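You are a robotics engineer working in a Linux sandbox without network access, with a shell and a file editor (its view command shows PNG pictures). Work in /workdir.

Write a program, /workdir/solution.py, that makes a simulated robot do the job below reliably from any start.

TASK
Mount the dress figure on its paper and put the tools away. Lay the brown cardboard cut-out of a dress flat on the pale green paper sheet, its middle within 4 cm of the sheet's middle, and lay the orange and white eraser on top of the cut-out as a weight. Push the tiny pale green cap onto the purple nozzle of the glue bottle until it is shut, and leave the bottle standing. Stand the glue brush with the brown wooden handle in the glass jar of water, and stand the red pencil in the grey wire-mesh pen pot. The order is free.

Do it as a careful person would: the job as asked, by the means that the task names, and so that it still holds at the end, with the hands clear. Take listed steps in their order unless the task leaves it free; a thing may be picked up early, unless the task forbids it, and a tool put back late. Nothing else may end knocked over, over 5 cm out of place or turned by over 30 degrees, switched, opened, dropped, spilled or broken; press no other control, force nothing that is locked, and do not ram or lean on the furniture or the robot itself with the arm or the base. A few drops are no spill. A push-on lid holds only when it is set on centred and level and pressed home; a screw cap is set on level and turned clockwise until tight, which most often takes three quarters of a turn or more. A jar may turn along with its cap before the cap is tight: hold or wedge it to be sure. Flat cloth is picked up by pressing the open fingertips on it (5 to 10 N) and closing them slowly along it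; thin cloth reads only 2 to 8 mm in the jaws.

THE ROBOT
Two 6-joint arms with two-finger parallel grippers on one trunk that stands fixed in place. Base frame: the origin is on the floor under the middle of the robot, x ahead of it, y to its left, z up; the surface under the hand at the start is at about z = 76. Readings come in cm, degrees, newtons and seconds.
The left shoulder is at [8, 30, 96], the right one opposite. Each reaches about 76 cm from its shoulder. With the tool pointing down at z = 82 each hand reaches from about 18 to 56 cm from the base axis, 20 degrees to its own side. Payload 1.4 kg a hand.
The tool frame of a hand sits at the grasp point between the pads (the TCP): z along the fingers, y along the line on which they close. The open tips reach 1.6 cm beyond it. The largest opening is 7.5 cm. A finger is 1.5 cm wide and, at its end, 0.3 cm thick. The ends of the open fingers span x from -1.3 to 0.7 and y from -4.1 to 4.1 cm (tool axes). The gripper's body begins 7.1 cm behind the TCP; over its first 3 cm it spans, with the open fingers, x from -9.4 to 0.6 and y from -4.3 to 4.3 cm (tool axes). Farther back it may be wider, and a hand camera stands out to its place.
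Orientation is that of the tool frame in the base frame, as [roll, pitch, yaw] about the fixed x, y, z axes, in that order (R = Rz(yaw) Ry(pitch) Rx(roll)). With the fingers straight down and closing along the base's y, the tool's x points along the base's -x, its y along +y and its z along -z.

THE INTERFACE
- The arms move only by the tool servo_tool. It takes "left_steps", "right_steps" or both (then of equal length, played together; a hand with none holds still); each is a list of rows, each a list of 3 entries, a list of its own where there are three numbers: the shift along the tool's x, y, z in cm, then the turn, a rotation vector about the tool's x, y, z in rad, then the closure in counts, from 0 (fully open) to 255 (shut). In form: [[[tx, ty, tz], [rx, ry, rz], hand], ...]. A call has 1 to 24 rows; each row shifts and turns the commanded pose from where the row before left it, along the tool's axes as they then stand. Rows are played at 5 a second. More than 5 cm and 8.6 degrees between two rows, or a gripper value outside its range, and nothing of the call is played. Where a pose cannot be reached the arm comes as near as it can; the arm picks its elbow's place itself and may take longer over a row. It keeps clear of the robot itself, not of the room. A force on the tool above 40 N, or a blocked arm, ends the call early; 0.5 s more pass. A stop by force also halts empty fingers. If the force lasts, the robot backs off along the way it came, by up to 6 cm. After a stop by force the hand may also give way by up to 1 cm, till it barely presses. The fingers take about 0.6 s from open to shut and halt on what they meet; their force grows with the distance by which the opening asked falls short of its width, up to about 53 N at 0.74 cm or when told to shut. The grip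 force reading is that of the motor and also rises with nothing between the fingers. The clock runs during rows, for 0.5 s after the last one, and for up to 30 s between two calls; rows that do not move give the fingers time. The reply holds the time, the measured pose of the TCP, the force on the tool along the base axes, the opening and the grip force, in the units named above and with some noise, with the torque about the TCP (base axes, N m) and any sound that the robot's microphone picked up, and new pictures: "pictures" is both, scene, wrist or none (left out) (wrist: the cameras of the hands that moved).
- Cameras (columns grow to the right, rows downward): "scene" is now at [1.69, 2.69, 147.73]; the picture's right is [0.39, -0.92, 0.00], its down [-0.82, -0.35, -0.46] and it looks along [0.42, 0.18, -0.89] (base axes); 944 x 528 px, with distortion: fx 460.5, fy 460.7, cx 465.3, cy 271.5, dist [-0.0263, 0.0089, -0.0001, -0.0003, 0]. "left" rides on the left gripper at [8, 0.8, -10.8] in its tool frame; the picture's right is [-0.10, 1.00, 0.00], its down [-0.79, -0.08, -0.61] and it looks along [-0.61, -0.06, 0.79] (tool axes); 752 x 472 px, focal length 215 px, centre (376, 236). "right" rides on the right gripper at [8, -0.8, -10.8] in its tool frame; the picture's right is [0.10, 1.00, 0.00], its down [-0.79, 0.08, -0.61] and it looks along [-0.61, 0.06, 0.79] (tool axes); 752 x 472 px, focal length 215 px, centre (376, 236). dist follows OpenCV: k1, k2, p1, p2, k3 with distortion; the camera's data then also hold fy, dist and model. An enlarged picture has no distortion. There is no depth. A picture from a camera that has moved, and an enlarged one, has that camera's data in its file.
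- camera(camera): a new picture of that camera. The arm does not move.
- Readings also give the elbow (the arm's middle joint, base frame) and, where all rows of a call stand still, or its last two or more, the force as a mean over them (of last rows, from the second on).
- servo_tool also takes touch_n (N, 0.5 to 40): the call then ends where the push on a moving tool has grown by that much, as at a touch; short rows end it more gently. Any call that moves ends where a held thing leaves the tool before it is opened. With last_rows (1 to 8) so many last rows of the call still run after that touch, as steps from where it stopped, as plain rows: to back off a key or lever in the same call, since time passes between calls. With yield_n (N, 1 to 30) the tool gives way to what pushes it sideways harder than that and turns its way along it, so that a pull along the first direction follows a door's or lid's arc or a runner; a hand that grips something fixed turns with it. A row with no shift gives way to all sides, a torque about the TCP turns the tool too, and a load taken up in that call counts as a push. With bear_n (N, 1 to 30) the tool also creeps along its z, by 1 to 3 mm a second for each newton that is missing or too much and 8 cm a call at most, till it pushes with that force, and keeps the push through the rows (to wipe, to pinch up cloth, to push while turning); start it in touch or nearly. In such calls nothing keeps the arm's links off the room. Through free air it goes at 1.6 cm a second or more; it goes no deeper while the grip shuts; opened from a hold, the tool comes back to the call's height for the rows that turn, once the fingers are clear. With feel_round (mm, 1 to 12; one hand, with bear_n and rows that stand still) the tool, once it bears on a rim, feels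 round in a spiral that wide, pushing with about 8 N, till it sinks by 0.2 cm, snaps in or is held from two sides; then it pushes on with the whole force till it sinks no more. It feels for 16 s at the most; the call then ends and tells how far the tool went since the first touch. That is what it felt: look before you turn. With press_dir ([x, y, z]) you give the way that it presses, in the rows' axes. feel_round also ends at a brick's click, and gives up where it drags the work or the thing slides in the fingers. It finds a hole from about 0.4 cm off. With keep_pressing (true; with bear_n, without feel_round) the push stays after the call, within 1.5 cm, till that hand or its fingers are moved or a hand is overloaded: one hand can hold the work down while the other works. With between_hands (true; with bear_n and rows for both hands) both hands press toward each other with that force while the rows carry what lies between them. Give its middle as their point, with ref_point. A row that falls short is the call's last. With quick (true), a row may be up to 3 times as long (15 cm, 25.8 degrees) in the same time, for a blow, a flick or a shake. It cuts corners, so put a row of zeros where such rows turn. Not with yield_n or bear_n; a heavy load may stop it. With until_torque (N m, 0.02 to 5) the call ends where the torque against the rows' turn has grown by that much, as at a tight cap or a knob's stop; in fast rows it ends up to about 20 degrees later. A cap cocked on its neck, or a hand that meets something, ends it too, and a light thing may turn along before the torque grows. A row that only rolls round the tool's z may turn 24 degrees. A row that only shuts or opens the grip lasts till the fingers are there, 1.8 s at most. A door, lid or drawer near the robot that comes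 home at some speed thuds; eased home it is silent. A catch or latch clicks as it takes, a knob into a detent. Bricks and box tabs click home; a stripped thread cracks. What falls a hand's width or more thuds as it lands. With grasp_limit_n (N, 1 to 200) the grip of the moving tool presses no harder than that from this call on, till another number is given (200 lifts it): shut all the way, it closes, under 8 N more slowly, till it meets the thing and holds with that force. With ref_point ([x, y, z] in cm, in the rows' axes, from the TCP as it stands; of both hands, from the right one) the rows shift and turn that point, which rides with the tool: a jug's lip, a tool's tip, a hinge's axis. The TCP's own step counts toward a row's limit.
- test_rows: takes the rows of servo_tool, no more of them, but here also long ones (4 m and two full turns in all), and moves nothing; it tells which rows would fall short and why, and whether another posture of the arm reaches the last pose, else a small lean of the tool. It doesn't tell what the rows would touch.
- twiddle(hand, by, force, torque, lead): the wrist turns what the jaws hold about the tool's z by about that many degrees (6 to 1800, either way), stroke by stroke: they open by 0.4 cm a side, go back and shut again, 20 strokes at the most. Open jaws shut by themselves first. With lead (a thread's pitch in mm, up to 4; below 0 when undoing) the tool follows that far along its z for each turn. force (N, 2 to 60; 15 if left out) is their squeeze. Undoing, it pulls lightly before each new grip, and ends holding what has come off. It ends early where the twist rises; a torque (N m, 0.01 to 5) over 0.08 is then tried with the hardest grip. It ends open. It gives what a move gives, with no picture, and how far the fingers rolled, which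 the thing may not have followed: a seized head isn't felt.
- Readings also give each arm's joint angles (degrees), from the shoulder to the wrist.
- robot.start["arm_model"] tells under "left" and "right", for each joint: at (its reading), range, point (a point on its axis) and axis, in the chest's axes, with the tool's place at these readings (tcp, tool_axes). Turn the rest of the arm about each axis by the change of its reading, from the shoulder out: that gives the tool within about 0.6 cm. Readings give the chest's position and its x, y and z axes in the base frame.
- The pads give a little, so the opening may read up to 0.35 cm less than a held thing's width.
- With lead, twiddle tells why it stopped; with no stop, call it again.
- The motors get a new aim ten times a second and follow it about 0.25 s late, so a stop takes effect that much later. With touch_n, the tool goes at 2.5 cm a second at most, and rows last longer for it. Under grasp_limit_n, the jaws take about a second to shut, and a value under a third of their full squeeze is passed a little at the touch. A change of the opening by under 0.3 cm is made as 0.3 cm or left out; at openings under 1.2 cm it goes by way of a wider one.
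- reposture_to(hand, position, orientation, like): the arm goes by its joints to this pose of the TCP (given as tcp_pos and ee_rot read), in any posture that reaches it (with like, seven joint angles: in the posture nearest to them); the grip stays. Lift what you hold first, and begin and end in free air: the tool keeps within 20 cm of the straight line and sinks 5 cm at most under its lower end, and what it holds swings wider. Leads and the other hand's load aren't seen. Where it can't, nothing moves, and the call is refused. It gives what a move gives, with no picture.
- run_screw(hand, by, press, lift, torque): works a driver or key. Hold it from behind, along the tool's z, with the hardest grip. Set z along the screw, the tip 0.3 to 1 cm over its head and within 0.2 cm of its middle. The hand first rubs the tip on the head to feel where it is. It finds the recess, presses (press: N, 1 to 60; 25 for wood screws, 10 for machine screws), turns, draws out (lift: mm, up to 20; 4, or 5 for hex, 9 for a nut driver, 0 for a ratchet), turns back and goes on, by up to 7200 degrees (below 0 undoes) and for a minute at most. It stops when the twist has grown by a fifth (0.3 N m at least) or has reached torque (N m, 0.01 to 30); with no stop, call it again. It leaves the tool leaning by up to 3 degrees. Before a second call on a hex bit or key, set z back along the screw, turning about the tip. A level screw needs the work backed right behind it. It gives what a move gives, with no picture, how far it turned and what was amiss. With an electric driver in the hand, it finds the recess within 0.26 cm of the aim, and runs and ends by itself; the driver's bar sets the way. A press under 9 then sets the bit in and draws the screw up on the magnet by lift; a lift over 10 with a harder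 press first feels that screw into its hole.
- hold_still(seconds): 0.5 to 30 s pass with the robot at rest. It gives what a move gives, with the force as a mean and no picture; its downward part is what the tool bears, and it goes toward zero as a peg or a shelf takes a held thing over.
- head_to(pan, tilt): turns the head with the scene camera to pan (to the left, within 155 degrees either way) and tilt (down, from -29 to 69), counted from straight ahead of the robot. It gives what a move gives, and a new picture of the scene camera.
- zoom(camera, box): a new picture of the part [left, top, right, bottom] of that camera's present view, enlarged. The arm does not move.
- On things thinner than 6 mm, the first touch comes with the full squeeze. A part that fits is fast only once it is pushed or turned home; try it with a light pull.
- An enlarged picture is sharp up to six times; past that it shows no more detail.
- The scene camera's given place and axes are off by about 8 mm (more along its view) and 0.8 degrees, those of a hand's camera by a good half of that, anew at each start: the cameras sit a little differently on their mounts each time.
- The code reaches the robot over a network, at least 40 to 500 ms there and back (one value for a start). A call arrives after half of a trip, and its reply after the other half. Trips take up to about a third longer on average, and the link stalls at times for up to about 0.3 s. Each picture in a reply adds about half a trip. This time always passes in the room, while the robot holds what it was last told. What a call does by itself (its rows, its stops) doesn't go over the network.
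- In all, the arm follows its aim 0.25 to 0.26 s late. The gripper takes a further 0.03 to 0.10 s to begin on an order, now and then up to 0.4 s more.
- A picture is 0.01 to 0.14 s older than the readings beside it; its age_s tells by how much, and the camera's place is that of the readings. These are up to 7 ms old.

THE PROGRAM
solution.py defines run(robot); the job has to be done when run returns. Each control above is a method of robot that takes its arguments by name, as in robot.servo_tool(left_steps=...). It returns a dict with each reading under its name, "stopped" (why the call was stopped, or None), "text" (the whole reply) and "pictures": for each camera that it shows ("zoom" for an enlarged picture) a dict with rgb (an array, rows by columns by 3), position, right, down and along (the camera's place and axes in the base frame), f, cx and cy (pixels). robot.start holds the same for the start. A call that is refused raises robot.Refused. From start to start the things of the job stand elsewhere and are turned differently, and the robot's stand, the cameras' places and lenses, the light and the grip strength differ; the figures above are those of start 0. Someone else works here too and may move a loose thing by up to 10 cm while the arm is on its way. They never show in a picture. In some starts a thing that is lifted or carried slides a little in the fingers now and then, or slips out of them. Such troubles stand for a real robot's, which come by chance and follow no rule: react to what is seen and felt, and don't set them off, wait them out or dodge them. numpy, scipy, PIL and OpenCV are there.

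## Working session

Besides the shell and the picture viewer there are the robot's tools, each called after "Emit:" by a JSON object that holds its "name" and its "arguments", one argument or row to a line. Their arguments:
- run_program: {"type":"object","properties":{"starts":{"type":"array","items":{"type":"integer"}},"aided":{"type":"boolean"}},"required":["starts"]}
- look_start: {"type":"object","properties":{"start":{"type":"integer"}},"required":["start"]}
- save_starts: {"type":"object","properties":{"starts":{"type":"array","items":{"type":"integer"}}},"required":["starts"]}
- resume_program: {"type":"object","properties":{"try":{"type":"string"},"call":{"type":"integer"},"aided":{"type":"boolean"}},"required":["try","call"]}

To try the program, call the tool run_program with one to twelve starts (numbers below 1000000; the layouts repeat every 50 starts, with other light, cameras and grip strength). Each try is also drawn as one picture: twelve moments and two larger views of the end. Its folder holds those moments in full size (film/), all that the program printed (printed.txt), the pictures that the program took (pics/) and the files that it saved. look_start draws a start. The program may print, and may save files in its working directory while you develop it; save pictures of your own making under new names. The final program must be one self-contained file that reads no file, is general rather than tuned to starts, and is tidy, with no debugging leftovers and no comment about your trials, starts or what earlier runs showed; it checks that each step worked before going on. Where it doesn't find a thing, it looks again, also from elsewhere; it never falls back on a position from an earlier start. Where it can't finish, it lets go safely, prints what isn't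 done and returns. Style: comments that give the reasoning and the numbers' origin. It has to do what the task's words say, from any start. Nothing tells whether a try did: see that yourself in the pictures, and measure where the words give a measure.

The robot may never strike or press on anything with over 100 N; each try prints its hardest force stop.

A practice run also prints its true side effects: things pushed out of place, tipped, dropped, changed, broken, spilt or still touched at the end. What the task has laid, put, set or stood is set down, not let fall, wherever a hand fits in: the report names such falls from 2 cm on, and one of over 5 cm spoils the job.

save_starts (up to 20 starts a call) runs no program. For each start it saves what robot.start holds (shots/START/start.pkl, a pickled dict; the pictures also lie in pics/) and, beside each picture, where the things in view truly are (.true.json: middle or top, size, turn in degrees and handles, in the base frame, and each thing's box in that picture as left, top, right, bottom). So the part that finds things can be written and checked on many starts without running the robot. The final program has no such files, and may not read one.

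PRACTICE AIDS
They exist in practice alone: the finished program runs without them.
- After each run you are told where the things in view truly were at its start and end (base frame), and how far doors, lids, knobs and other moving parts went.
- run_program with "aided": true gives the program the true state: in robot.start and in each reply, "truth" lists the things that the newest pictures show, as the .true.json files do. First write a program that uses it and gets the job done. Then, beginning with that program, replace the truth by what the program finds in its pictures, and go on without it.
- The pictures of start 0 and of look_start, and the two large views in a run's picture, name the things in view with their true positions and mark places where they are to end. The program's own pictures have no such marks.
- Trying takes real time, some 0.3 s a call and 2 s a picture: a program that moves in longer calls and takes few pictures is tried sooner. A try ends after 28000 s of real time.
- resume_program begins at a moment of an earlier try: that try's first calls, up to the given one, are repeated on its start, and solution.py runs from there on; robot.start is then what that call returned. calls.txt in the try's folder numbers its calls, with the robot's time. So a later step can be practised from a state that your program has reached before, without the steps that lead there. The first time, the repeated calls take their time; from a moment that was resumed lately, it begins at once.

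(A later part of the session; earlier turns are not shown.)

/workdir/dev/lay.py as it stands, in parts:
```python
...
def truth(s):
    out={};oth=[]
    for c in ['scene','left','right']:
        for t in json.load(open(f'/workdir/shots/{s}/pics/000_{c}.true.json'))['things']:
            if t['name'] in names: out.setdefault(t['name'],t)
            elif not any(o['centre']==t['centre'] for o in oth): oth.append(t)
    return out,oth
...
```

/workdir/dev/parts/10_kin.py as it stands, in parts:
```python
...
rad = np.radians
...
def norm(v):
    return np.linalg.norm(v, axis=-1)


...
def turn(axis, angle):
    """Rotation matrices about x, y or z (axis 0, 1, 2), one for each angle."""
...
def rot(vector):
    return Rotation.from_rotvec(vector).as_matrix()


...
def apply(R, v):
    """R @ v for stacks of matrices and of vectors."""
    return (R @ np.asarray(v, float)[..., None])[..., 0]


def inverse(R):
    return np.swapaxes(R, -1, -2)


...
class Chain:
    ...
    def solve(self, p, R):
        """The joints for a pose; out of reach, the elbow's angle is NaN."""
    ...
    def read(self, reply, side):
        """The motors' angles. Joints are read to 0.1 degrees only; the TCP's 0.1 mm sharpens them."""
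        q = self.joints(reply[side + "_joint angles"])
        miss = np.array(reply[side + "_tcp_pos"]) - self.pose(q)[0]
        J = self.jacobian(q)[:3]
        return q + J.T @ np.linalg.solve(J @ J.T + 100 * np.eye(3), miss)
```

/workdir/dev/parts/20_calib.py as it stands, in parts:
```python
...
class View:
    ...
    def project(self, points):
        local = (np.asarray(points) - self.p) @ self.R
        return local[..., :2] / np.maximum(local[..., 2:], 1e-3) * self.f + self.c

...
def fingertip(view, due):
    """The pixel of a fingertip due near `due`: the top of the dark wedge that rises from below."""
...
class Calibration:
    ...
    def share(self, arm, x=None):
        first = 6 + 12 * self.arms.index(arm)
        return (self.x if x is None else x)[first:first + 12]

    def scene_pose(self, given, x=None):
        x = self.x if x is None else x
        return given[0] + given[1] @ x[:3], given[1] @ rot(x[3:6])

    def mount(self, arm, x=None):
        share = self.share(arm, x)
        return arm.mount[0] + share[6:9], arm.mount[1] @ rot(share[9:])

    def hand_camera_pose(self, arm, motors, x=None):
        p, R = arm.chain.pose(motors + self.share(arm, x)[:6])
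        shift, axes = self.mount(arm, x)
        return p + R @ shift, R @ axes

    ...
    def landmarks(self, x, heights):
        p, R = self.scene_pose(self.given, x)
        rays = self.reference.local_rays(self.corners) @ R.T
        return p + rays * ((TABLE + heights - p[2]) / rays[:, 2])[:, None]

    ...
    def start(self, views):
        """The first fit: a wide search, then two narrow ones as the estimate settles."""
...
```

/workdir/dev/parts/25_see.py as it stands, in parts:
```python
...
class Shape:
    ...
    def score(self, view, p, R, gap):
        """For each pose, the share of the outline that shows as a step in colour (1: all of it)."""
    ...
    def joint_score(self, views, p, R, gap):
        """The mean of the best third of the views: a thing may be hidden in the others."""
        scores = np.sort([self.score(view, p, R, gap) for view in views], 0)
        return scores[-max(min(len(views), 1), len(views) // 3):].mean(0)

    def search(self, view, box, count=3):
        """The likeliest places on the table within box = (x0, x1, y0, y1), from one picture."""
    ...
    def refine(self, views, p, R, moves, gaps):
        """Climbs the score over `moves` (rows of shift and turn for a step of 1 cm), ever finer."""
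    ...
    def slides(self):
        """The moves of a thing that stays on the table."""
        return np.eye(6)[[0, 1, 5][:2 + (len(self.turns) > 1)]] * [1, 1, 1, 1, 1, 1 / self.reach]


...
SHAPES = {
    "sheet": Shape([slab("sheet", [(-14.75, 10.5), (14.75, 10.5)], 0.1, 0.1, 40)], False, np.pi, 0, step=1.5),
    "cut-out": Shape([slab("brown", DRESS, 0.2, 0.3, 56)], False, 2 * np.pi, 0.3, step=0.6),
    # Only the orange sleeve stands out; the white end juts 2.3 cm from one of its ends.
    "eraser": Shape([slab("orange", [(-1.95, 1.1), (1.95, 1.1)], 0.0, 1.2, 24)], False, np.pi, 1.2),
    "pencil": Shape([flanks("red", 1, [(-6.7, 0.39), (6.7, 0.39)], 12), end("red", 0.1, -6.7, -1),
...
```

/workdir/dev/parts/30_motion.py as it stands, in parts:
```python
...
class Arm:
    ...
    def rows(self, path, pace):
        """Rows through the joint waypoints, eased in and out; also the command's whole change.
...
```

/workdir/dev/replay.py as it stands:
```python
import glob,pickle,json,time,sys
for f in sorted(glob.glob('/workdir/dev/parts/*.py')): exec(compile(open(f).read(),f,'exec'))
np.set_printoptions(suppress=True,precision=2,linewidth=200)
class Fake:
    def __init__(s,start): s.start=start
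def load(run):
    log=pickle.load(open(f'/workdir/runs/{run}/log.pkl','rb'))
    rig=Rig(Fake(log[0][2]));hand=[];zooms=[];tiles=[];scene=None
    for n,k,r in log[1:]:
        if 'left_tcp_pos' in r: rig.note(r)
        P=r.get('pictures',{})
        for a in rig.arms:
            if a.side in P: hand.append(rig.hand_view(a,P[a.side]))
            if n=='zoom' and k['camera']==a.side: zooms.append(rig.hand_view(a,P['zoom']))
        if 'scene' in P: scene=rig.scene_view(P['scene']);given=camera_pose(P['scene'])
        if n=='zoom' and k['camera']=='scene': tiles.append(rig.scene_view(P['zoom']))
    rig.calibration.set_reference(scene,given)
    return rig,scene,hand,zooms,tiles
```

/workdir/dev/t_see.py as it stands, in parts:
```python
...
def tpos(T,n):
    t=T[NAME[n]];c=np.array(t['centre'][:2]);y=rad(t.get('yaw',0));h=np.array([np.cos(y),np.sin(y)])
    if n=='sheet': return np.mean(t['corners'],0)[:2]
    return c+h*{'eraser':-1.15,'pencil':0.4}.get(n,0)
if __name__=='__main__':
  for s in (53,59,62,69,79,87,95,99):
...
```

Emit:
{"name": "run_program", "arguments": {
  "starts": [62,87,99]
}}

```text
start 62: the program ran to its end; ended at 160 s after 44 calls; force stops 0; side effects: none; picture: runs/010_start62/film.png
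truly, at the start (base frame, cm): cardboard dress cut-out middle [52.6, -26.5, 76.2], turned 3.0 degrees; green paper sheet middle [34.0, -17.0, 76.2], its own corners [[23.1, -2.4, 76.1], [23.9, -32.0, 77.0], [44.9, -31.3, 77.4], [44.1, -1.9, 76.1]], 100% lying open; eraser middle [61.9, -21.3, 76.6], turned 126.0 degrees; glue bottle middle [32.2, 7.9, 82.4], turned 126.0 degrees; glue brush middle [54.4, 35.0, 76.6], turned 71.0 degrees; brush water jar middle [56.7, 1.3, 80.4], turned 100.0 degrees; pencil middle [38.4, 22.2, 76.4], turned 46.0 degrees; pen pot middle [69.1, 0.5, 80.9], turned -68.0 degrees; glue bottle cap middle [38.0, 5.0, 77.1], turned -90.0 degrees; cardboard base middle [34.9, 54.8, 76.5], turned 0.0 degrees; masking tape roll middle [65.0, 30.0, 76.9], turned -90.0 degrees; lake photo middle [56.5, 56.5, 76.1], its own corners [[51.3, 59.1, 76.0], [52.1, 52.7, 76.0], [61.7, 53.9, 76.0], [60.9, 60.3, 76.0]], 100% lying open; rolled paper rose middle [57.0, -58.5, 76.6], turned -90.0 degrees; rolled paper rose middle [63.5, -57.5, 76.6], turned -90.0 degrees; cardboard strut middle [70.0, 51.0, 76.2], turned -102.0 degrees; rolled paper rose middle [61.5, -62.5, 76.6], turned -90.0 degrees
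truly, at the end (base frame, cm): cardboard dress cut-out middle [52.6, -26.5, 76.2], turned 3.0 degrees; green paper sheet middle [34.0, -17.0, 76.2], its own corners [[23.1, -2.4, 76.1], [23.9, -32.0, 77.0], [44.9, -31.3, 77.4], [44.1, -1.9, 76.1]], 100% lying open; eraser middle [61.9, -21.3, 76.6], turned 126.0 degrees; glue bottle middle [32.2, 7.9, 82.4], turned 126.0 degrees; glue brush middle [54.4, 35.0, 76.6], turned 71.0 degrees; brush water jar middle [56.7, 1.3, 80.4], turned 100.0 degrees; pencil middle [38.4, 22.2, 76.4], turned 46.0 degrees; pen pot middle [69.1, 0.5, 80.9], turned -68.0 degrees; cardboard base middle [34.9, 54.8, 76.5], turned 0.0 degrees
truly, parts that move: printer power key slides from 0 (shut) to 2 (open) mm: -0 at the start, -0 to -0 on the way, -0 at the end; printer print key slides from 0 (shut) to 2 (open) mm: -0 at the start, -0 to -0 on the way, -0 at the end; glue gun switch slides from 0 (shut) to 7 (open) mm: 0 at the start, 0 to 0 on the way, 0 at the end
[True, True, True, True, True, True, True, True, True, True, True, True, True, True, True, True, True, True, True, True, True, True, True, True, True, True, True, True, True, True, True, True, True, True, True, True]

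start 87: the program ran to its end; ended at 164 s after 44 calls; force stops 0; side effects: none; picture: runs/010_start87/film.png
truly, at the start (base frame, cm): cardboard dress cut-out middle [51.3, -32.4, 76.2], turned -37.0 degrees; green paper sheet middle [29.0, -17.0, 76.2], its own corners [[18.1, -2.4, 76.1], [18.9, -32.0, 77.0], [39.9, -31.3, 77.4], [39.1, -1.9, 76.1]], 100% lying open; eraser middle [57.6, -8.9, 76.6], turned 12.0 degrees; glue bottle middle [42.0, 1.5, 82.4], turned -59.0 degrees; glue brush middle [42.7, 23.2, 76.6], turned 95.0 degrees; brush water jar middle [46.5, -18.7, 80.4], turned -4.0 degrees; pencil middle [25.8, 13.6, 76.4], turned -68.0 degrees; pen pot middle [52.1, 8.6, 80.9], turned 97.0 degrees; masking tape roll middle [60.0, 30.0, 76.9], turned -90.0 degrees; glue bottle cap middle [33.0, 5.0, 77.1], turned -90.0 degrees; cardboard base middle [29.9, 54.8, 76.5], turned 0.0 degrees; lake photo middle [51.5, 56.5, 76.1], its own corners [[46.3, 59.1, 76.0], [47.1, 52.7, 76.0], [56.7, 53.9, 76.0], [55.9, 60.3, 76.0]], 100% lying open; rolled paper rose middle [52.0, -58.5, 76.6], turned -90.0 degrees; cardboard strut middle [65.0, 51.0, 76.2], turned -102.0 degrees; rolled paper rose middle [58.5, -57.5, 76.6], turned -90.0 degrees; photo frame middle [72.6, 21.6, 76.5], turned -90.0 degrees
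truly, at the end (base frame, cm): cardboard dress cut-out middle [51.3, -32.4, 76.2], turned -37.0 degrees; green paper sheet middle [29.0, -17.0, 76.2], its own corners [[18.1, -2.4, 76.1], [18.9, -32.0, 77.0], [39.9, -31.3, 77.4], [39.1, -1.9, 76.1]], 100% lying open; eraser middle [57.6, -8.9, 76.6], turned 12.0 degrees; glue bottle middle [42.0, 1.5, 82.4], turned -59.0 degrees; glue brush middle [42.7, 23.2, 76.6], turned 95.0 degrees; brush water jar middle [46.5, -18.7, 80.4], turned -4.0 degrees; pencil middle [25.8, 13.6, 76.4], turned -68.0 degrees; pen pot middle [52.1, 8.6, 80.9], turned 97.0 degrees; cardboard base middle [29.9, 54.8, 76.5], turned 0.0 degrees; lake photo middle [51.5, 56.5, 76.1], its own corners [[46.3, 59.1, 76.0], [47.1, 52.7, 76.0], [56.7, 53.9, 76.0], [55.9, 60.3, 76.0]], 100% lying open; rolled paper rose middle [52.0, -58.5, 76.6], turned -90.0 degrees; poppies photo middle [52.5, 66.0, 76.2], its own corners [[48.2, 69.9, 76.0], [47.2, 63.6, 76.0], [56.8, 62.1, 76.0], [57.8, 68.4, 76.0]], 100% lying open
truly, parts that move: printer power key slides from 0 (shut) to 2 (open) mm: -0 at the start, -0 to -0 on the way, -0 at the end; glue gun switch slides from 0 (shut) to 7 (open) mm: 0 at the start, 0 to 0 on the way, 0 at the end; printer print key slides from 0 (shut) to 2 (open) mm: -0 at the start, -0 to -0 on the way, -0 at the end; glue gun stand turns from 0 (shut) to 95 (open) degrees: 0.2 at the start, 0.2 to 0.2 on the way, 0.2 at the end; glue stick in the gun slides from 0 (shut) to 52 (open) mm: 0 at the start, 0 to 0 on the way, 0 at the end
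[True, True, True, True, True, True, True, True, True, True, True, True, True, True, True, True, True, True, True, True, True, True, True, True, True, True, True, True, True, True, True, True, True, True, True, True]

start 99: the program ran to its end; ended at 156 s after 44 calls; force stops 0; side effects: none; picture: runs/010_start99/film.png
truly, at the start (base frame, cm): cardboard dress cut-out middle [51.2, -23.3, 76.2], turned 89.0 degrees; green paper sheet middle [29.0, -12.0, 76.2], its own corners [[18.1, 2.6, 76.1], [18.9, -27.0, 77.0], [39.9, -26.3, 77.4], [39.1, 3.1, 76.1]], 100% lying open; eraser middle [62.2, -7.2, 76.6], turned -131.0 degrees; glue bottle middle [39.4, 5.8, 82.4], turned -163.0 degrees; glue brush middle [29.4, 36.3, 76.6], turned 84.0 degrees; brush water jar middle [48.1, 7.1, 80.4], turned -92.0 degrees; pencil middle [35.7, 17.2, 76.4], turned -12.0 degrees; pen pot middle [59.9, 3.2, 80.9], turned 175.0 degrees; glue bottle cap middle [33.0, 10.0, 77.1], turned -90.0 degrees; masking tape roll middle [60.0, 35.0, 76.9], turned -90.0 degrees; rolled paper rose middle [52.0, -53.5, 76.6], turned -90.0 degrees; rolled paper rose middle [58.5, -52.5, 76.6], turned -90.0 degrees; cardboard base middle [29.9, 59.8, 76.5], turned 0.0 degrees; rolled paper rose middle [56.5, -57.5, 76.6], turned -90.0 degrees; photo frame middle [72.6, 26.6, 76.5], turned -90.0 degrees; lake photo middle [51.5, 61.5, 76.1], its own corners [[46.3, 64.1, 76.0], [47.1, 57.7, 76.0], [56.7, 58.9, 76.0], [55.9, 65.3, 76.0]], 100% lying open
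truly, at the end (base frame, cm): cardboard dress cut-out middle [51.2, -23.3, 76.2], turned 89.0 degrees; green paper sheet middle [29.0, -12.0, 76.2], its own corners [[18.1, 2.6, 76.1], [18.9, -27.0, 77.0], [39.9, -26.3, 77.4], [39.1, 3.1, 76.1]], 100% lying open; eraser middle [62.2, -7.2, 76.6], turned -131.0 degrees; glue bottle middle [39.4, 5.8, 82.4], turned -163.0 degrees; glue brush middle [29.4, 36.3, 76.6], turned 84.0 degrees; brush water jar middle [48.1, 7.1, 80.4], turned -92.0 degrees; pencil middle [35.7, 17.2, 76.4], turned -12.0 degrees; pen pot middle [59.9, 3.2, 80.9], turned 175.0 degrees; cardboard base middle [29.9, 59.8, 76.5], turned 0.0 degrees; lake photo middle [51.5, 61.5, 76.1], its own corners [[46.3, 64.1, 76.0], [47.1, 57.7, 76.0], [56.7, 58.9, 76.0], [55.9, 65.3, 76.0]], 100% lying open
truly, parts that move: glue gun switch slides from 0 (shut) to 7 (open) mm: 0 at the start, 0 to 0 on the way, 0 at the end; printer power key slides from 0 (shut) to 2 (open) mm: -0 at the start, -0 to -0 on the way, -0 at the end; glue gun stand turns from 0 (shut) to 95 (open) degrees: 0.2 at the start, 0.2 to 0.2 on the way, 0.2 at the end; printer print key slides from 0 (shut) to 2 (open) mm: -0 at the start, -0 to -0 on the way, -0 at the end; glue gun trigger slides from 0 (shut) to 11 (open) mm: -0 at the start, -0 to -0 on the way, -0 at the end; glue stick in the gun slides from 0 (shut) to 52 (open) mm: 0 at the start, 0 to 0 on the way, 0 at the end
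[True, True, True, True, True, True, True, True, True, True, True, True, True, True, True, True, True, True, True, True, True, True, True, True, True, True, True, True, True, True, True, True, False, True, True, True]
```

```bash
cd /workdir; cat > dev/ident.py <<'E'
import sys;sys.argv=sys.argv[:1]+['1']
src=open('/workdir/dev/t_see.py').read().split("if __name__")[0];exec(src)
from scipy.sparse import lil_matrix
def tipdata(rig,hand):
    out=[]
    for a in rig.arms:
        pts=np.array([[.57,-3.93,1.6],[.57,3.93,1.6]]);px=[]
        vs=[v for v in hand if v.arm is a]
        for P in pts:
            l=(P-a.mount[0])@a.mount[1];due=l[:2]/l[2]*vs[0].f+vs[0].c
            f=[x for x in (fingertip(v,due) for v in vs) if x is not None];px.append(np.median(f,0))
        out.append((vs[0],pts,np.array(px)))
    return out
def ident(run,s):
    rig,scene,hand,zooms,tiles=load(run);c=rig.calibration;c.tips=tipdata(rig,hand);c.start(hand);T=truth(s%50)[0]
    ctl=[]  # view idx(-1 scene), true point, pixel
    for n,z in (('cut-out',.3),('eraser',.7),('pencil',.4),('brush',.6),('cap',1.1)):
        sh=SHAPES[n];C=[x for v in [scene]+hand[:6] for x in sh.search(v,(5,85,-60,55))];C=[x for x in C if norm(x[0][:2]-tpos(T,n))<3]
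        S=sh.joint_score([scene]+hand,np.array([x[0] for x in C]),np.array([x[1] for x in C]),sh.step);p0,R0=C[S.argmax()]
        for i,v in enumerate([scene]+hand):
            if sh.score(v,p0[None],R0[None],sh.step)[0]<.45: continue
            p,R=sh.refine([v],p0,R0,sh.slides(),[.4,.2])
            if sh.score(v,p[None],R[None],sh.step)[0]>.7 and norm(p-v.p)<(55 if i else 200): ctl.append((i-1,np.r_[tpos(T,n),76+z],v.project(np.r_[p[:2],76+z])))
    N=len(hand);M=len(c.corners);mot=np.array([v.motors for v in hand]);side=np.array([rig.arms.index(v.arm) for v in hand])
    vi=np.concatenate([np.full(len(x[1]),k) for k,x in enumerate(c.sightings)]);li=np.concatenate([x[1] for x in c.sightings]);px=np.vstack([x[2] for x in c.sightings])
    cv=np.array([x[0] for x in ctl]);cP=np.array([x[1] for x in ctl]);cpx=np.array([x[2] for x in ctl])
    def res(y):
        x=y[:30];d=y[30:30+6*N].reshape(N,6);h=y[30+6*N:][:M];sh=y[30+6*N+M:].reshape(M,2)
        P=np.zeros((N+1,3));A=np.zeros((N+1,3,3));P[-1],A[-1]=c.scene_pose(c.given,x)
        for k,a in enumerate(rig.arms): P[:-1][side==k],A[:-1][side==k]=c.hand_camera_pose(a,mot[side==k]+d[side==k],x)
        L=c.landmarks(x,h)+np.c_[sh,0*h];l=apply(inverse(A[vi]),L[li]-P[vi]);r=l[:,:2]/l[:,2:]*hand[0].f+hand[0].c-px
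        l=apply(inverse(A[cv]),cP-P[cv]);F=np.where(cv[:,None]<0,scene.f,hand[0].f);C=np.where(cv[:,None]<0,scene.c,hand[0].c);r2=l[:,:2]/l[:,2:]*F+C-cpx
        tp=[]
        for v,pts,pp in c.tips:
            m=c.mount(v.arm,x);l=(pts-m[0])@m[1];tp.append(l[:,:2]/l[:,2:]*v.f+v.c-pp)
        return r,r2,np.vstack(tp),x,d,h,sh
    y=np.r_[c.x,np.zeros(6*N),c.heights,np.zeros(2*M)]
    groups=[[k] for k in range(30)]
    from scipy.sparse import csr_matrix,diags
    for it in range(14):
        r,r2,tp,x,d,h,sh=res(y);f=np.r_[r.ravel(),r2.ravel(),tp.ravel()];nr=len(f);rows=[];cols=[];vals=[]
        rv=np.r_[np.repeat(vi,2),np.repeat(cv,2),np.full(8,-1)];rl=np.r_[np.repeat(li,2),np.full(2*len(cv)+8,-1)]
        def col(idx,colof):
            z=y.copy();z[idx]+=1e-5;a,b,t=res(z)[:3];g=(np.r_[a.ravel(),b.ravel(),t.ravel()]-f)/1e-5;m=colof>=0;rows.append(np.flatnonzero(m));cols.append(colof[m]);vals.append(g[m])
        for k in range(30): col([k],np.full(nr,k))
        for k in range(6): col(30+k+6*np.arange(N),np.where(rv>=0,30+k+6*rv,-1))
        col(30+6*N+np.arange(M),np.where(rl>=0,30+6*N+rl,-1))
        for k in range(2): col(30+6*N+M+k+2*np.arange(M),np.where(rl>=0,30+6*N+M+k+2*rl,-1))
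        J=csr_matrix((np.concatenate(vals),(np.concatenate(rows),np.concatenate(cols))),(nr,len(y)))
        sl=max(3*.7**it,.6);w=np.repeat(np.r_[1/(sl**2+norm(r)**2),3/(sl**2*4+norm(r2)**2),np.full(4,4.)],2)
        pri=np.r_[(c.SPREAD*1.5)**-2.,np.full(6*N,rad(1.5)**-2),1/(.3**2+h**2*2),np.full(2*M,.15**-2)]
        y=y-np.linalg.solve((J.T@diags(w)@J).toarray()+np.diag(pri),J.T@(w*f)+pri*y)
    r,r2,tp,x,d,h,sh=res(y);print(run,len(r),'res',np.percentile(norm(r),[25,50,75]),'ctl',len(r2),np.percentile(norm(r2),[25,50,75]),'h',np.percentile(h[np.bincount(li,minlength=M)>4],[10,25,50,75,90]),'tip',np.abs(tp).max())
    print(' scene',x[:3],np.degrees(x[3:6]),'was',c.x[:3],np.degrees(c.x[3:6]))
    cnt=np.bincount(vi[norm(r)<1],minlength=N);out=[]
    for k,a in enumerate(rig.arms):
        m=(side==k)&(cnt>20);print(' ',a.side,np.degrees(c.share(a,x)[:6]),c.share(a,x)[6:9],np.degrees(c.share(a,x)[9:]),'sd',np.degrees(d[m].std(0)),'was',np.degrees(c.share(a)[:6]))
        out.append(dict(q=mot[side==k],d=d[side==k]+c.share(a,x)[:6],cnt=cnt[side==k],side=a.side,run=run,share=c.share(a,x),x=x))
    return out
if __name__=='__main__':
    pickle.dump([o for s in (62,87,99) for o in ident(f'010_start{s}',s)],open('/tmp/ident.pkl','wb'))
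E
time python3 dev/ident.py
cat > /tmp/p.py <<'E'
import pickle,numpy as np,cv2
D=pickle.load(open('/tmp/ident.pkl','rb'));W,H=250,150;im=np.full((H*6,W*6,3),255,np.uint8)
for i,o in enumerate(D):
    q=np.degrees(o['q']);d=np.degrees(o['d']);X=q.copy();X[:,3]=q[:,1:4].sum(1);X[:,2]=q[:,1:3].sum(1);dq=np.diff(q,axis=0,prepend=q[:1])
    for j in range(6):
        cv2.rectangle(im,(j*W,i*H),(j*W+W,i*H+H),(200,200,200));m=np.median(d[:,j])
        for g in (-1,0,1): cv2.line(im,(j*W,i*H+H//2-g*35),(j*W+W,i*H+H//2-g*35),(230,230,230))
        for k in np.flatnonzero(o['cnt']>20): cv2.circle(im,(int(j*W+10+(X[k,j]-X[:,j].min())/np.ptp(X[:,j])*(W-20)),int(i*H+H/2-35*(d[k,j]-m))),3,(0,0,255) if dq[k,j]>0 else (255,0,0),-1)
        cv2.putText(im,f"{o['side'][0]} j{j} {X[:,j].min():.0f}..{X[:,j].max():.0f} m={m:.1f}",(j*W+3,i*H+12),0,.4,(0,0,0))
cv2.imwrite('/tmp/m.png',im)
E
python3 /tmp/p.py
```

```text
010_start62 2791 res [0.29 0.55 1.11] ctl 108 [0.32 0.48 0.73] h [-0.1  -0.02  0.08  0.34  0.7 ] tip 0.4145134448401677
 scene [-0.36 -0.16  0.38] [-0.16 -0.28 -0.13] was [-0.76 -0.16  0.2 ] [-0.03  0.46  1.31]
  left [-0.88 -2.26  3.22 -2.84 -1.89  1.89] [ 0.11 -0.14 -0.06] [-0.31  0.23  0.46] sd [0.51 0.49 1.21 0.89 0.22 0.67] was [-1.99  0.74 -1.56 -1.3  -1.94  2.67]
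  right [-1.35  1.27 -2.4   1.87 -2.61  0.95] [-0.16  0.37  0.73] [-0.4   0.33  0.29] sd [0.24 0.48 0.82 0.59 0.33 0.26] was [-2.41 -0.41  0.74  0.3  -2.47  1.83]
010_start87 2727 res [0.25 0.52 1.18] ctl 96 [0.37 0.53 0.83] h [-0.08  0.02  0.08  0.32  0.72] tip 0.09887456132838679
 scene [-0.2  -0.49 -1.78] [-0.17 -0.02  0.36] was [-0.16 -0.43 -2.51] [-0.37  0.02  0.37]
  left [ 0.71 -0.03 -0.1   0.31  1.93  2.2 ] [ 0.62  0.55 -0.38] [-0.07 -0.25 -0.26] sd [0.22 0.16 0.32 0.22 0.29 0.29] was [ 0.58  0.05 -0.14  0.69  1.87  2.25]
  right [-0.04  0.57 -0.84  0.99  0.4   0.58] [0.25 0.03 0.23] [-0.14  0.22  0.02] sd [0.19 0.25 0.46 0.31 0.23 0.15] was [-0.1   0.04  0.08  0.94  0.48  0.75]
010_start99 2887 res [0.27 0.53 1.16] ctl 72 [0.3  0.44 0.83] h [-0.13 -0.05  0.09  0.29  0.71] tip 0.4032354380571519
 scene [ 0.7  -0.87  0.95] [-0.82  0.12 -0.  ] was [ 0.73 -0.88  0.45] [-0.75 -1.04 -1.7 ]
  left [ 0.54  2.91 -3.95  4.36  0.58 -0.35] [ 0.08 -0.3   0.54] [ 0.42 -0.19  0.12] sd [0.55 0.47 1.   0.86 0.37 0.66] was [ 2.69  1.06 -1.1   3.84  0.27 -0.22]
  right [ 0.61 -2.22  2.97 -3.    2.04  4.59] [-0.78 -0.05  1.13] [-0.19  0.07  0.1 ] sd [0.41 0.37 0.93 0.58 0.32 0.62] was [ 2.81  0.46 -1.37 -1.96  2.21  4.7 ]
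real	1m28.243s
user	1m29.326s
sys	0m3.312s
```

View /tmp/m.png

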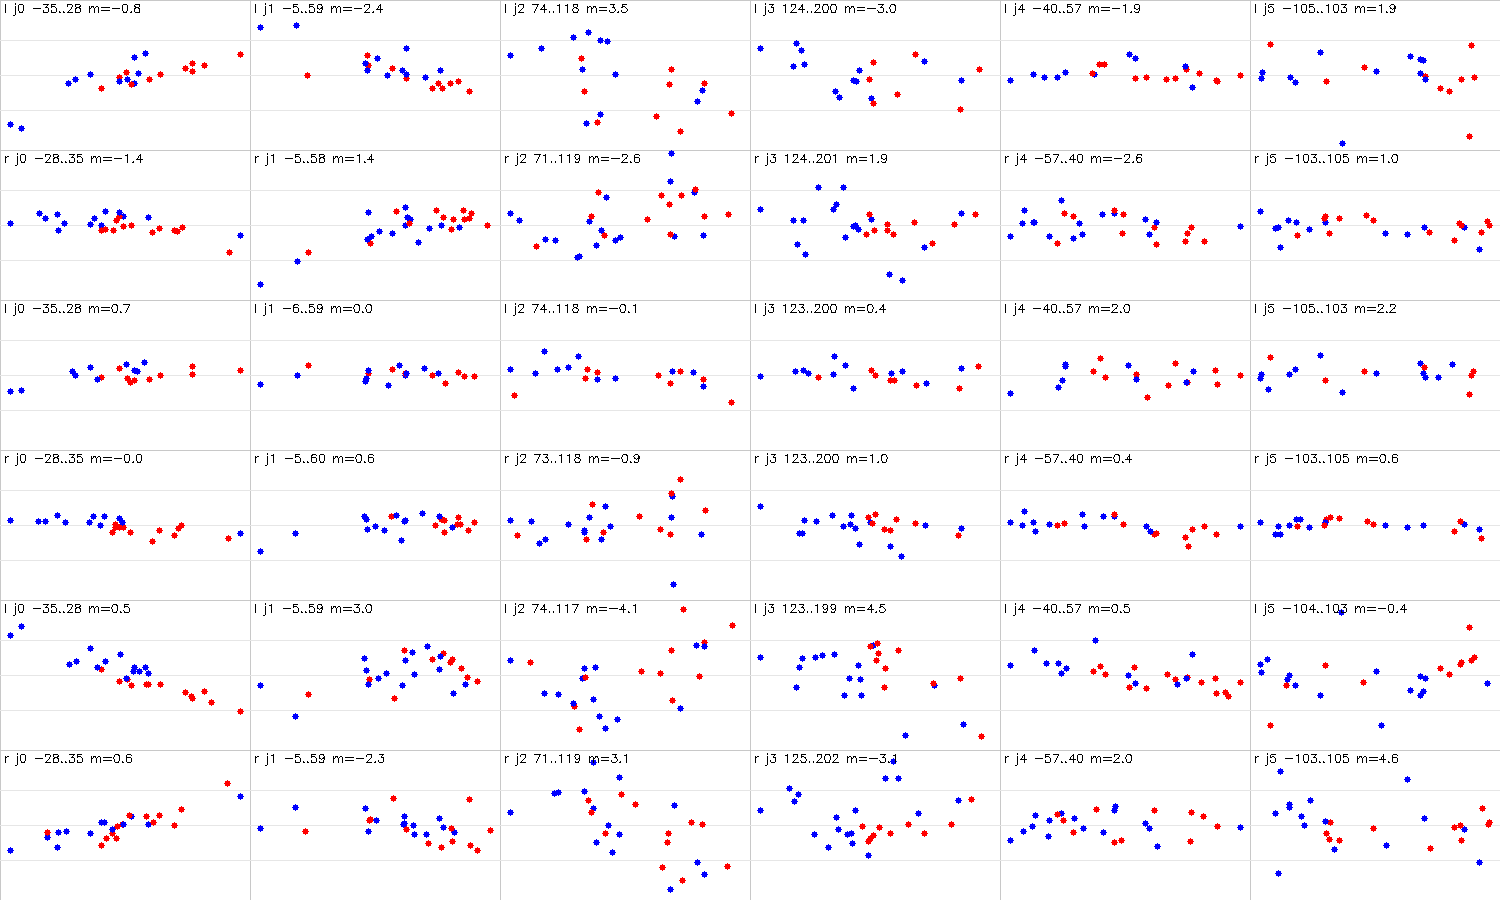

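```bash
cd /workdir; python3 - <<'E'
s=open('dev/ident.py').read()
s=s.replace("sh=y[30+6*N+M:].reshape(M,2)","sh=y[30+6*N+M:-3].reshape(M,2)")
s=s.replace("        L=c.landmarks(x,h)","        Z=turn(2,y[-1]);P[:-1]=P[:-1]@Z.T+[y[-3],y[-2],0];A[:-1]=Z@A[:-1]\n        L=c.landmarks(x,h)")
s=s.replace("np.zeros(2*M)]","np.zeros(2*M+3)]").replace("for k in range(30): col(","for k in list(range(30))+[len(y)-3,len(y)-2,len(y)-1]: col(")
s=s.replace("np.full(2*M,.15**-2)]","np.full(2*M,.15**-2),.1,.1,1]").replace("rad(1.5)**-2","rad(.6)**-2")
s=s.replace("    print(' scene'","    print(' trunk',y[-3:-1],np.degrees(y[-1]));print(' scene'")
open('dev/ident.py','w').write(s)
E
python3 dev/ident.py; python3 /tmp/p.py
```

```text
010_start62 2791 res [0.29 0.54 1.08] ctl 108 [0.29 0.43 0.72] h [-0.06  0.    0.09  0.35  0.73] tip 0.32094517693172975
 trunk [-0.37 -0.57] 1.5740570210533888
 scene [-0.32 -0.09  0.36] [-0.11 -0.3  -0.16] was [-0.76 -0.16  0.2 ] [-0.03  0.46  1.31]
  left [-1.89  0.48 -1.24 -1.41 -1.76  2.35] [ 0.05 -0.09 -0.  ] [-0.25  0.04  0.4 ] sd [0.18 0.13 0.16 0.19 0.17 0.17] was [-1.99  0.74 -1.56 -1.3  -1.94  2.67]
  right [-2.44 -0.07 -0.11  0.85 -2.51  1.46] [-0.13  0.38  0.71] [-0.49  0.31  0.22] sd [0.15 0.2  0.19 0.19 0.2  0.21] was [-2.41 -0.41  0.74  0.3  -2.47  1.83]
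010_start87 2727 res [0.26 0.53 1.19] ctl 96 [0.35 0.5  0.9 ] h [-0.09 -0.02  0.08  0.3   0.66] tip 0.24961172173271962
 trunk [ 0.16 -0.  ] 0.3881996812325973
 scene [-0.26 -0.64 -1.78] [-0.26  0.02  0.33] was [-0.16 -0.43 -2.51] [-0.37  0.02  0.37]
  left [ 0.29  0.25 -0.45  0.43  1.94  2.16] [ 0.63  0.54 -0.39] [-0.11 -0.23 -0.25] sd [0.16 0.1  0.14 0.13 0.24 0.21] was [ 0.58  0.05 -0.14  0.69  1.87  2.25]
  right [-0.44 -0.16  0.35  0.71  0.41  0.59] [0.27 0.04 0.2 ] [-0.16  0.22 -0.07] sd [0.13 0.13 0.17 0.13 0.18 0.12] was [-0.1   0.04  0.08  0.94  0.48  0.75]
010_start99 2887 res [0.28 0.54 1.17] ctl 72 [0.26 0.48 0.82] h [-0.12 -0.04  0.09  0.33  0.73] tip 0.493008356390078
 trunk [-0.05  0.15] -1.8732536381521734
 scene [ 0.79 -0.84  0.9 ] [-0.79  0.07  0.17] was [ 0.73 -0.88  0.45] [-0.75 -1.04 -1.7 ]
  left [ 2.4   0.89 -0.81  3.6   0.47 -0.32] [ 0.11 -0.25  0.58] [ 0.22 -0.37  0.22] sd [0.24 0.15 0.25 0.27 0.25 0.21] was [ 2.69  1.06 -1.1   3.84  0.27 -0.22]
  right [ 2.42 -0.02 -0.53 -2.1   2.08  4.81] [-0.84 -0.08  1.13] [-0.01  0.2   0.16] sd [0.12 0.2  0.19 0.17 0.18 0.22] was [ 2.81  0.46 -1.37 -1.96  2.21  4.7 ]
```

View /tmp/m.png

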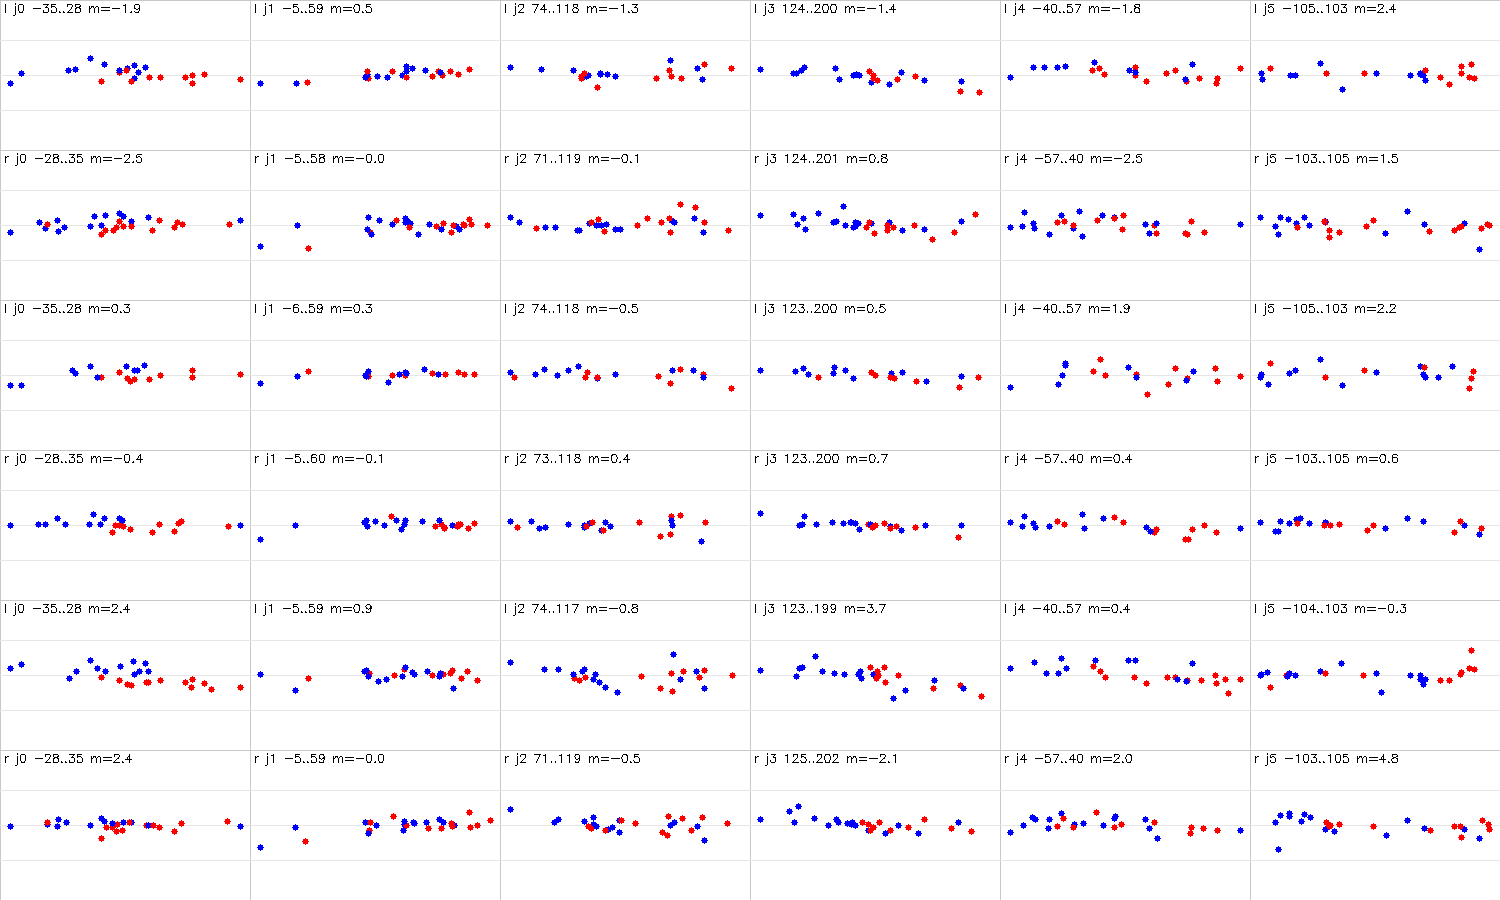

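```bash
cd /workdir; python3 - <<'E'
s=open('dev/ident.py').read()
s=s.replace("M:-3]","M:-12]").replace("np.zeros(2*M+3)]","np.zeros(2*M+12)]").replace("[len(y)-3,len(y)-2,len(y)-1]","list(range(len(y)-12,len(y)))")
s=s.replace("        Z=turn(2,y[-1]);P[:-1]=P[:-1]@Z.T+[y[-3],y[-2],0];A[:-1]=Z@A[:-1]\n","        B=y[-12:].reshape(2,6);Z=rot(B[:,3:]*[1,1,0])[side];b=np.array([a.chain.base for a in rig.arms])[side];P[:-1]=apply(Z,P[:-1]-b)+b+B[side,:3];A[:-1]=Z@A[:-1]\n")
s=s.replace(",.1,.1,1]",",np.tile([1,1,1,1e3,1e3,1e3],2)]").replace("rad(.6)**-2","rad(.3)**-2")
s=s.replace("y[-3:-1],np.degrees(y[-1])","y[-12:].reshape(2,6)*[1,1,1,57.3,57.3,57.3]")
open('dev/ident.py','w').write(s)
E
python3 dev/ident.py; python3 /tmp/p.py
```

```text
010_start62 2791 res [0.3  0.55 1.09] ctl 108 [0.28 0.44 0.75] h [-0.06  0.    0.09  0.36  0.71] tip 0.4632554481695479
 trunk [[-1.16 -0.32 -0.17 -0.06  0.19  0.  ]
 [ 0.28 -0.61  0.44 -0.25 -0.3   0.  ]]
 scene [-0.36 -0.1   0.34] [-0.12 -0.27 -0.16] was [-0.76 -0.16  0.2 ] [-0.03  0.46  1.31]
  left [-0.48  0.28 -1.5  -1.19 -1.88  2.24] [ 0.07 -0.08 -0.05] [-0.3   0.02  0.37] sd [0.14 0.09 0.08 0.14 0.11 0.14] was [-1.99  0.74 -1.56 -1.3  -1.94  2.67]
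  right [-0.7   0.55  0.38 -0.06 -2.64  1.92] [-0.13  0.36  0.72] [-0.52  0.46  0.11] sd [0.12 0.12 0.08 0.1  0.13 0.12] was [-2.41 -0.41  0.74  0.3  -2.47  1.83]
010_start87 2727 res [0.26 0.53 1.2 ] ctl 96 [0.35 0.49 0.92] h [-0.08 -0.01  0.08  0.31  0.67] tip 0.3577882664924914
 trunk [[-0.07  0.13  0.05  0.02 -0.61  0.  ]
 [ 0.3  -0.09  0.08 -0.18 -0.1   0.  ]]
 scene [-0.28 -0.63 -1.8 ] [-0.25  0.03  0.33] was [-0.16 -0.43 -2.51] [-0.37  0.02  0.37]
  left [ 0.58  0.9  -0.33  0.21  1.93  2.03] [ 0.64  0.56 -0.4 ] [-0.17 -0.27 -0.25] sd [0.13 0.08 0.1  0.13 0.15 0.13] was [ 0.58  0.05 -0.14  0.69  1.87  2.25]
  right [0.04 0.07 0.33 0.54 0.3  0.84] [0.27 0.02 0.2 ] [-0.17  0.31 -0.11] sd [0.11 0.09 0.09 0.1  0.15 0.1 ] was [-0.1   0.04  0.08  0.94  0.48  0.75]
010_start99 2887 res [0.28 0.55 1.14] ctl 72 [0.25 0.47 0.82] h [-0.11 -0.04  0.09  0.32  0.75] tip 0.3829835681893883
 trunk [[ 1.14  0.04 -0.62  0.13  0.36  0.  ]
 [-1.14 -0.27  0.07 -0.14  0.26  0.  ]]
 scene [ 0.78 -0.86  0.89] [-0.8   0.07  0.16] was [ 0.73 -0.88  0.45] [-0.75 -1.04 -1.7 ]
  left [ 0.39  0.18 -1.58  4.69  0.48 -0.46] [ 0.13 -0.24  0.53] [ 0.21 -0.41  0.15] sd [0.15 0.11 0.11 0.13 0.17 0.13] was [ 2.69  1.06 -1.1   3.84  0.27 -0.22]
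  right [ 0.8  -0.04 -0.73 -2.25  2.06  5.18] [-0.84 -0.09  1.11] [0.02 0.29 0.12] sd [0.09 0.13 0.11 0.11 0.1  0.15] was [ 2.81  0.46 -1.37 -1.96  2.21  4.7 ]
```

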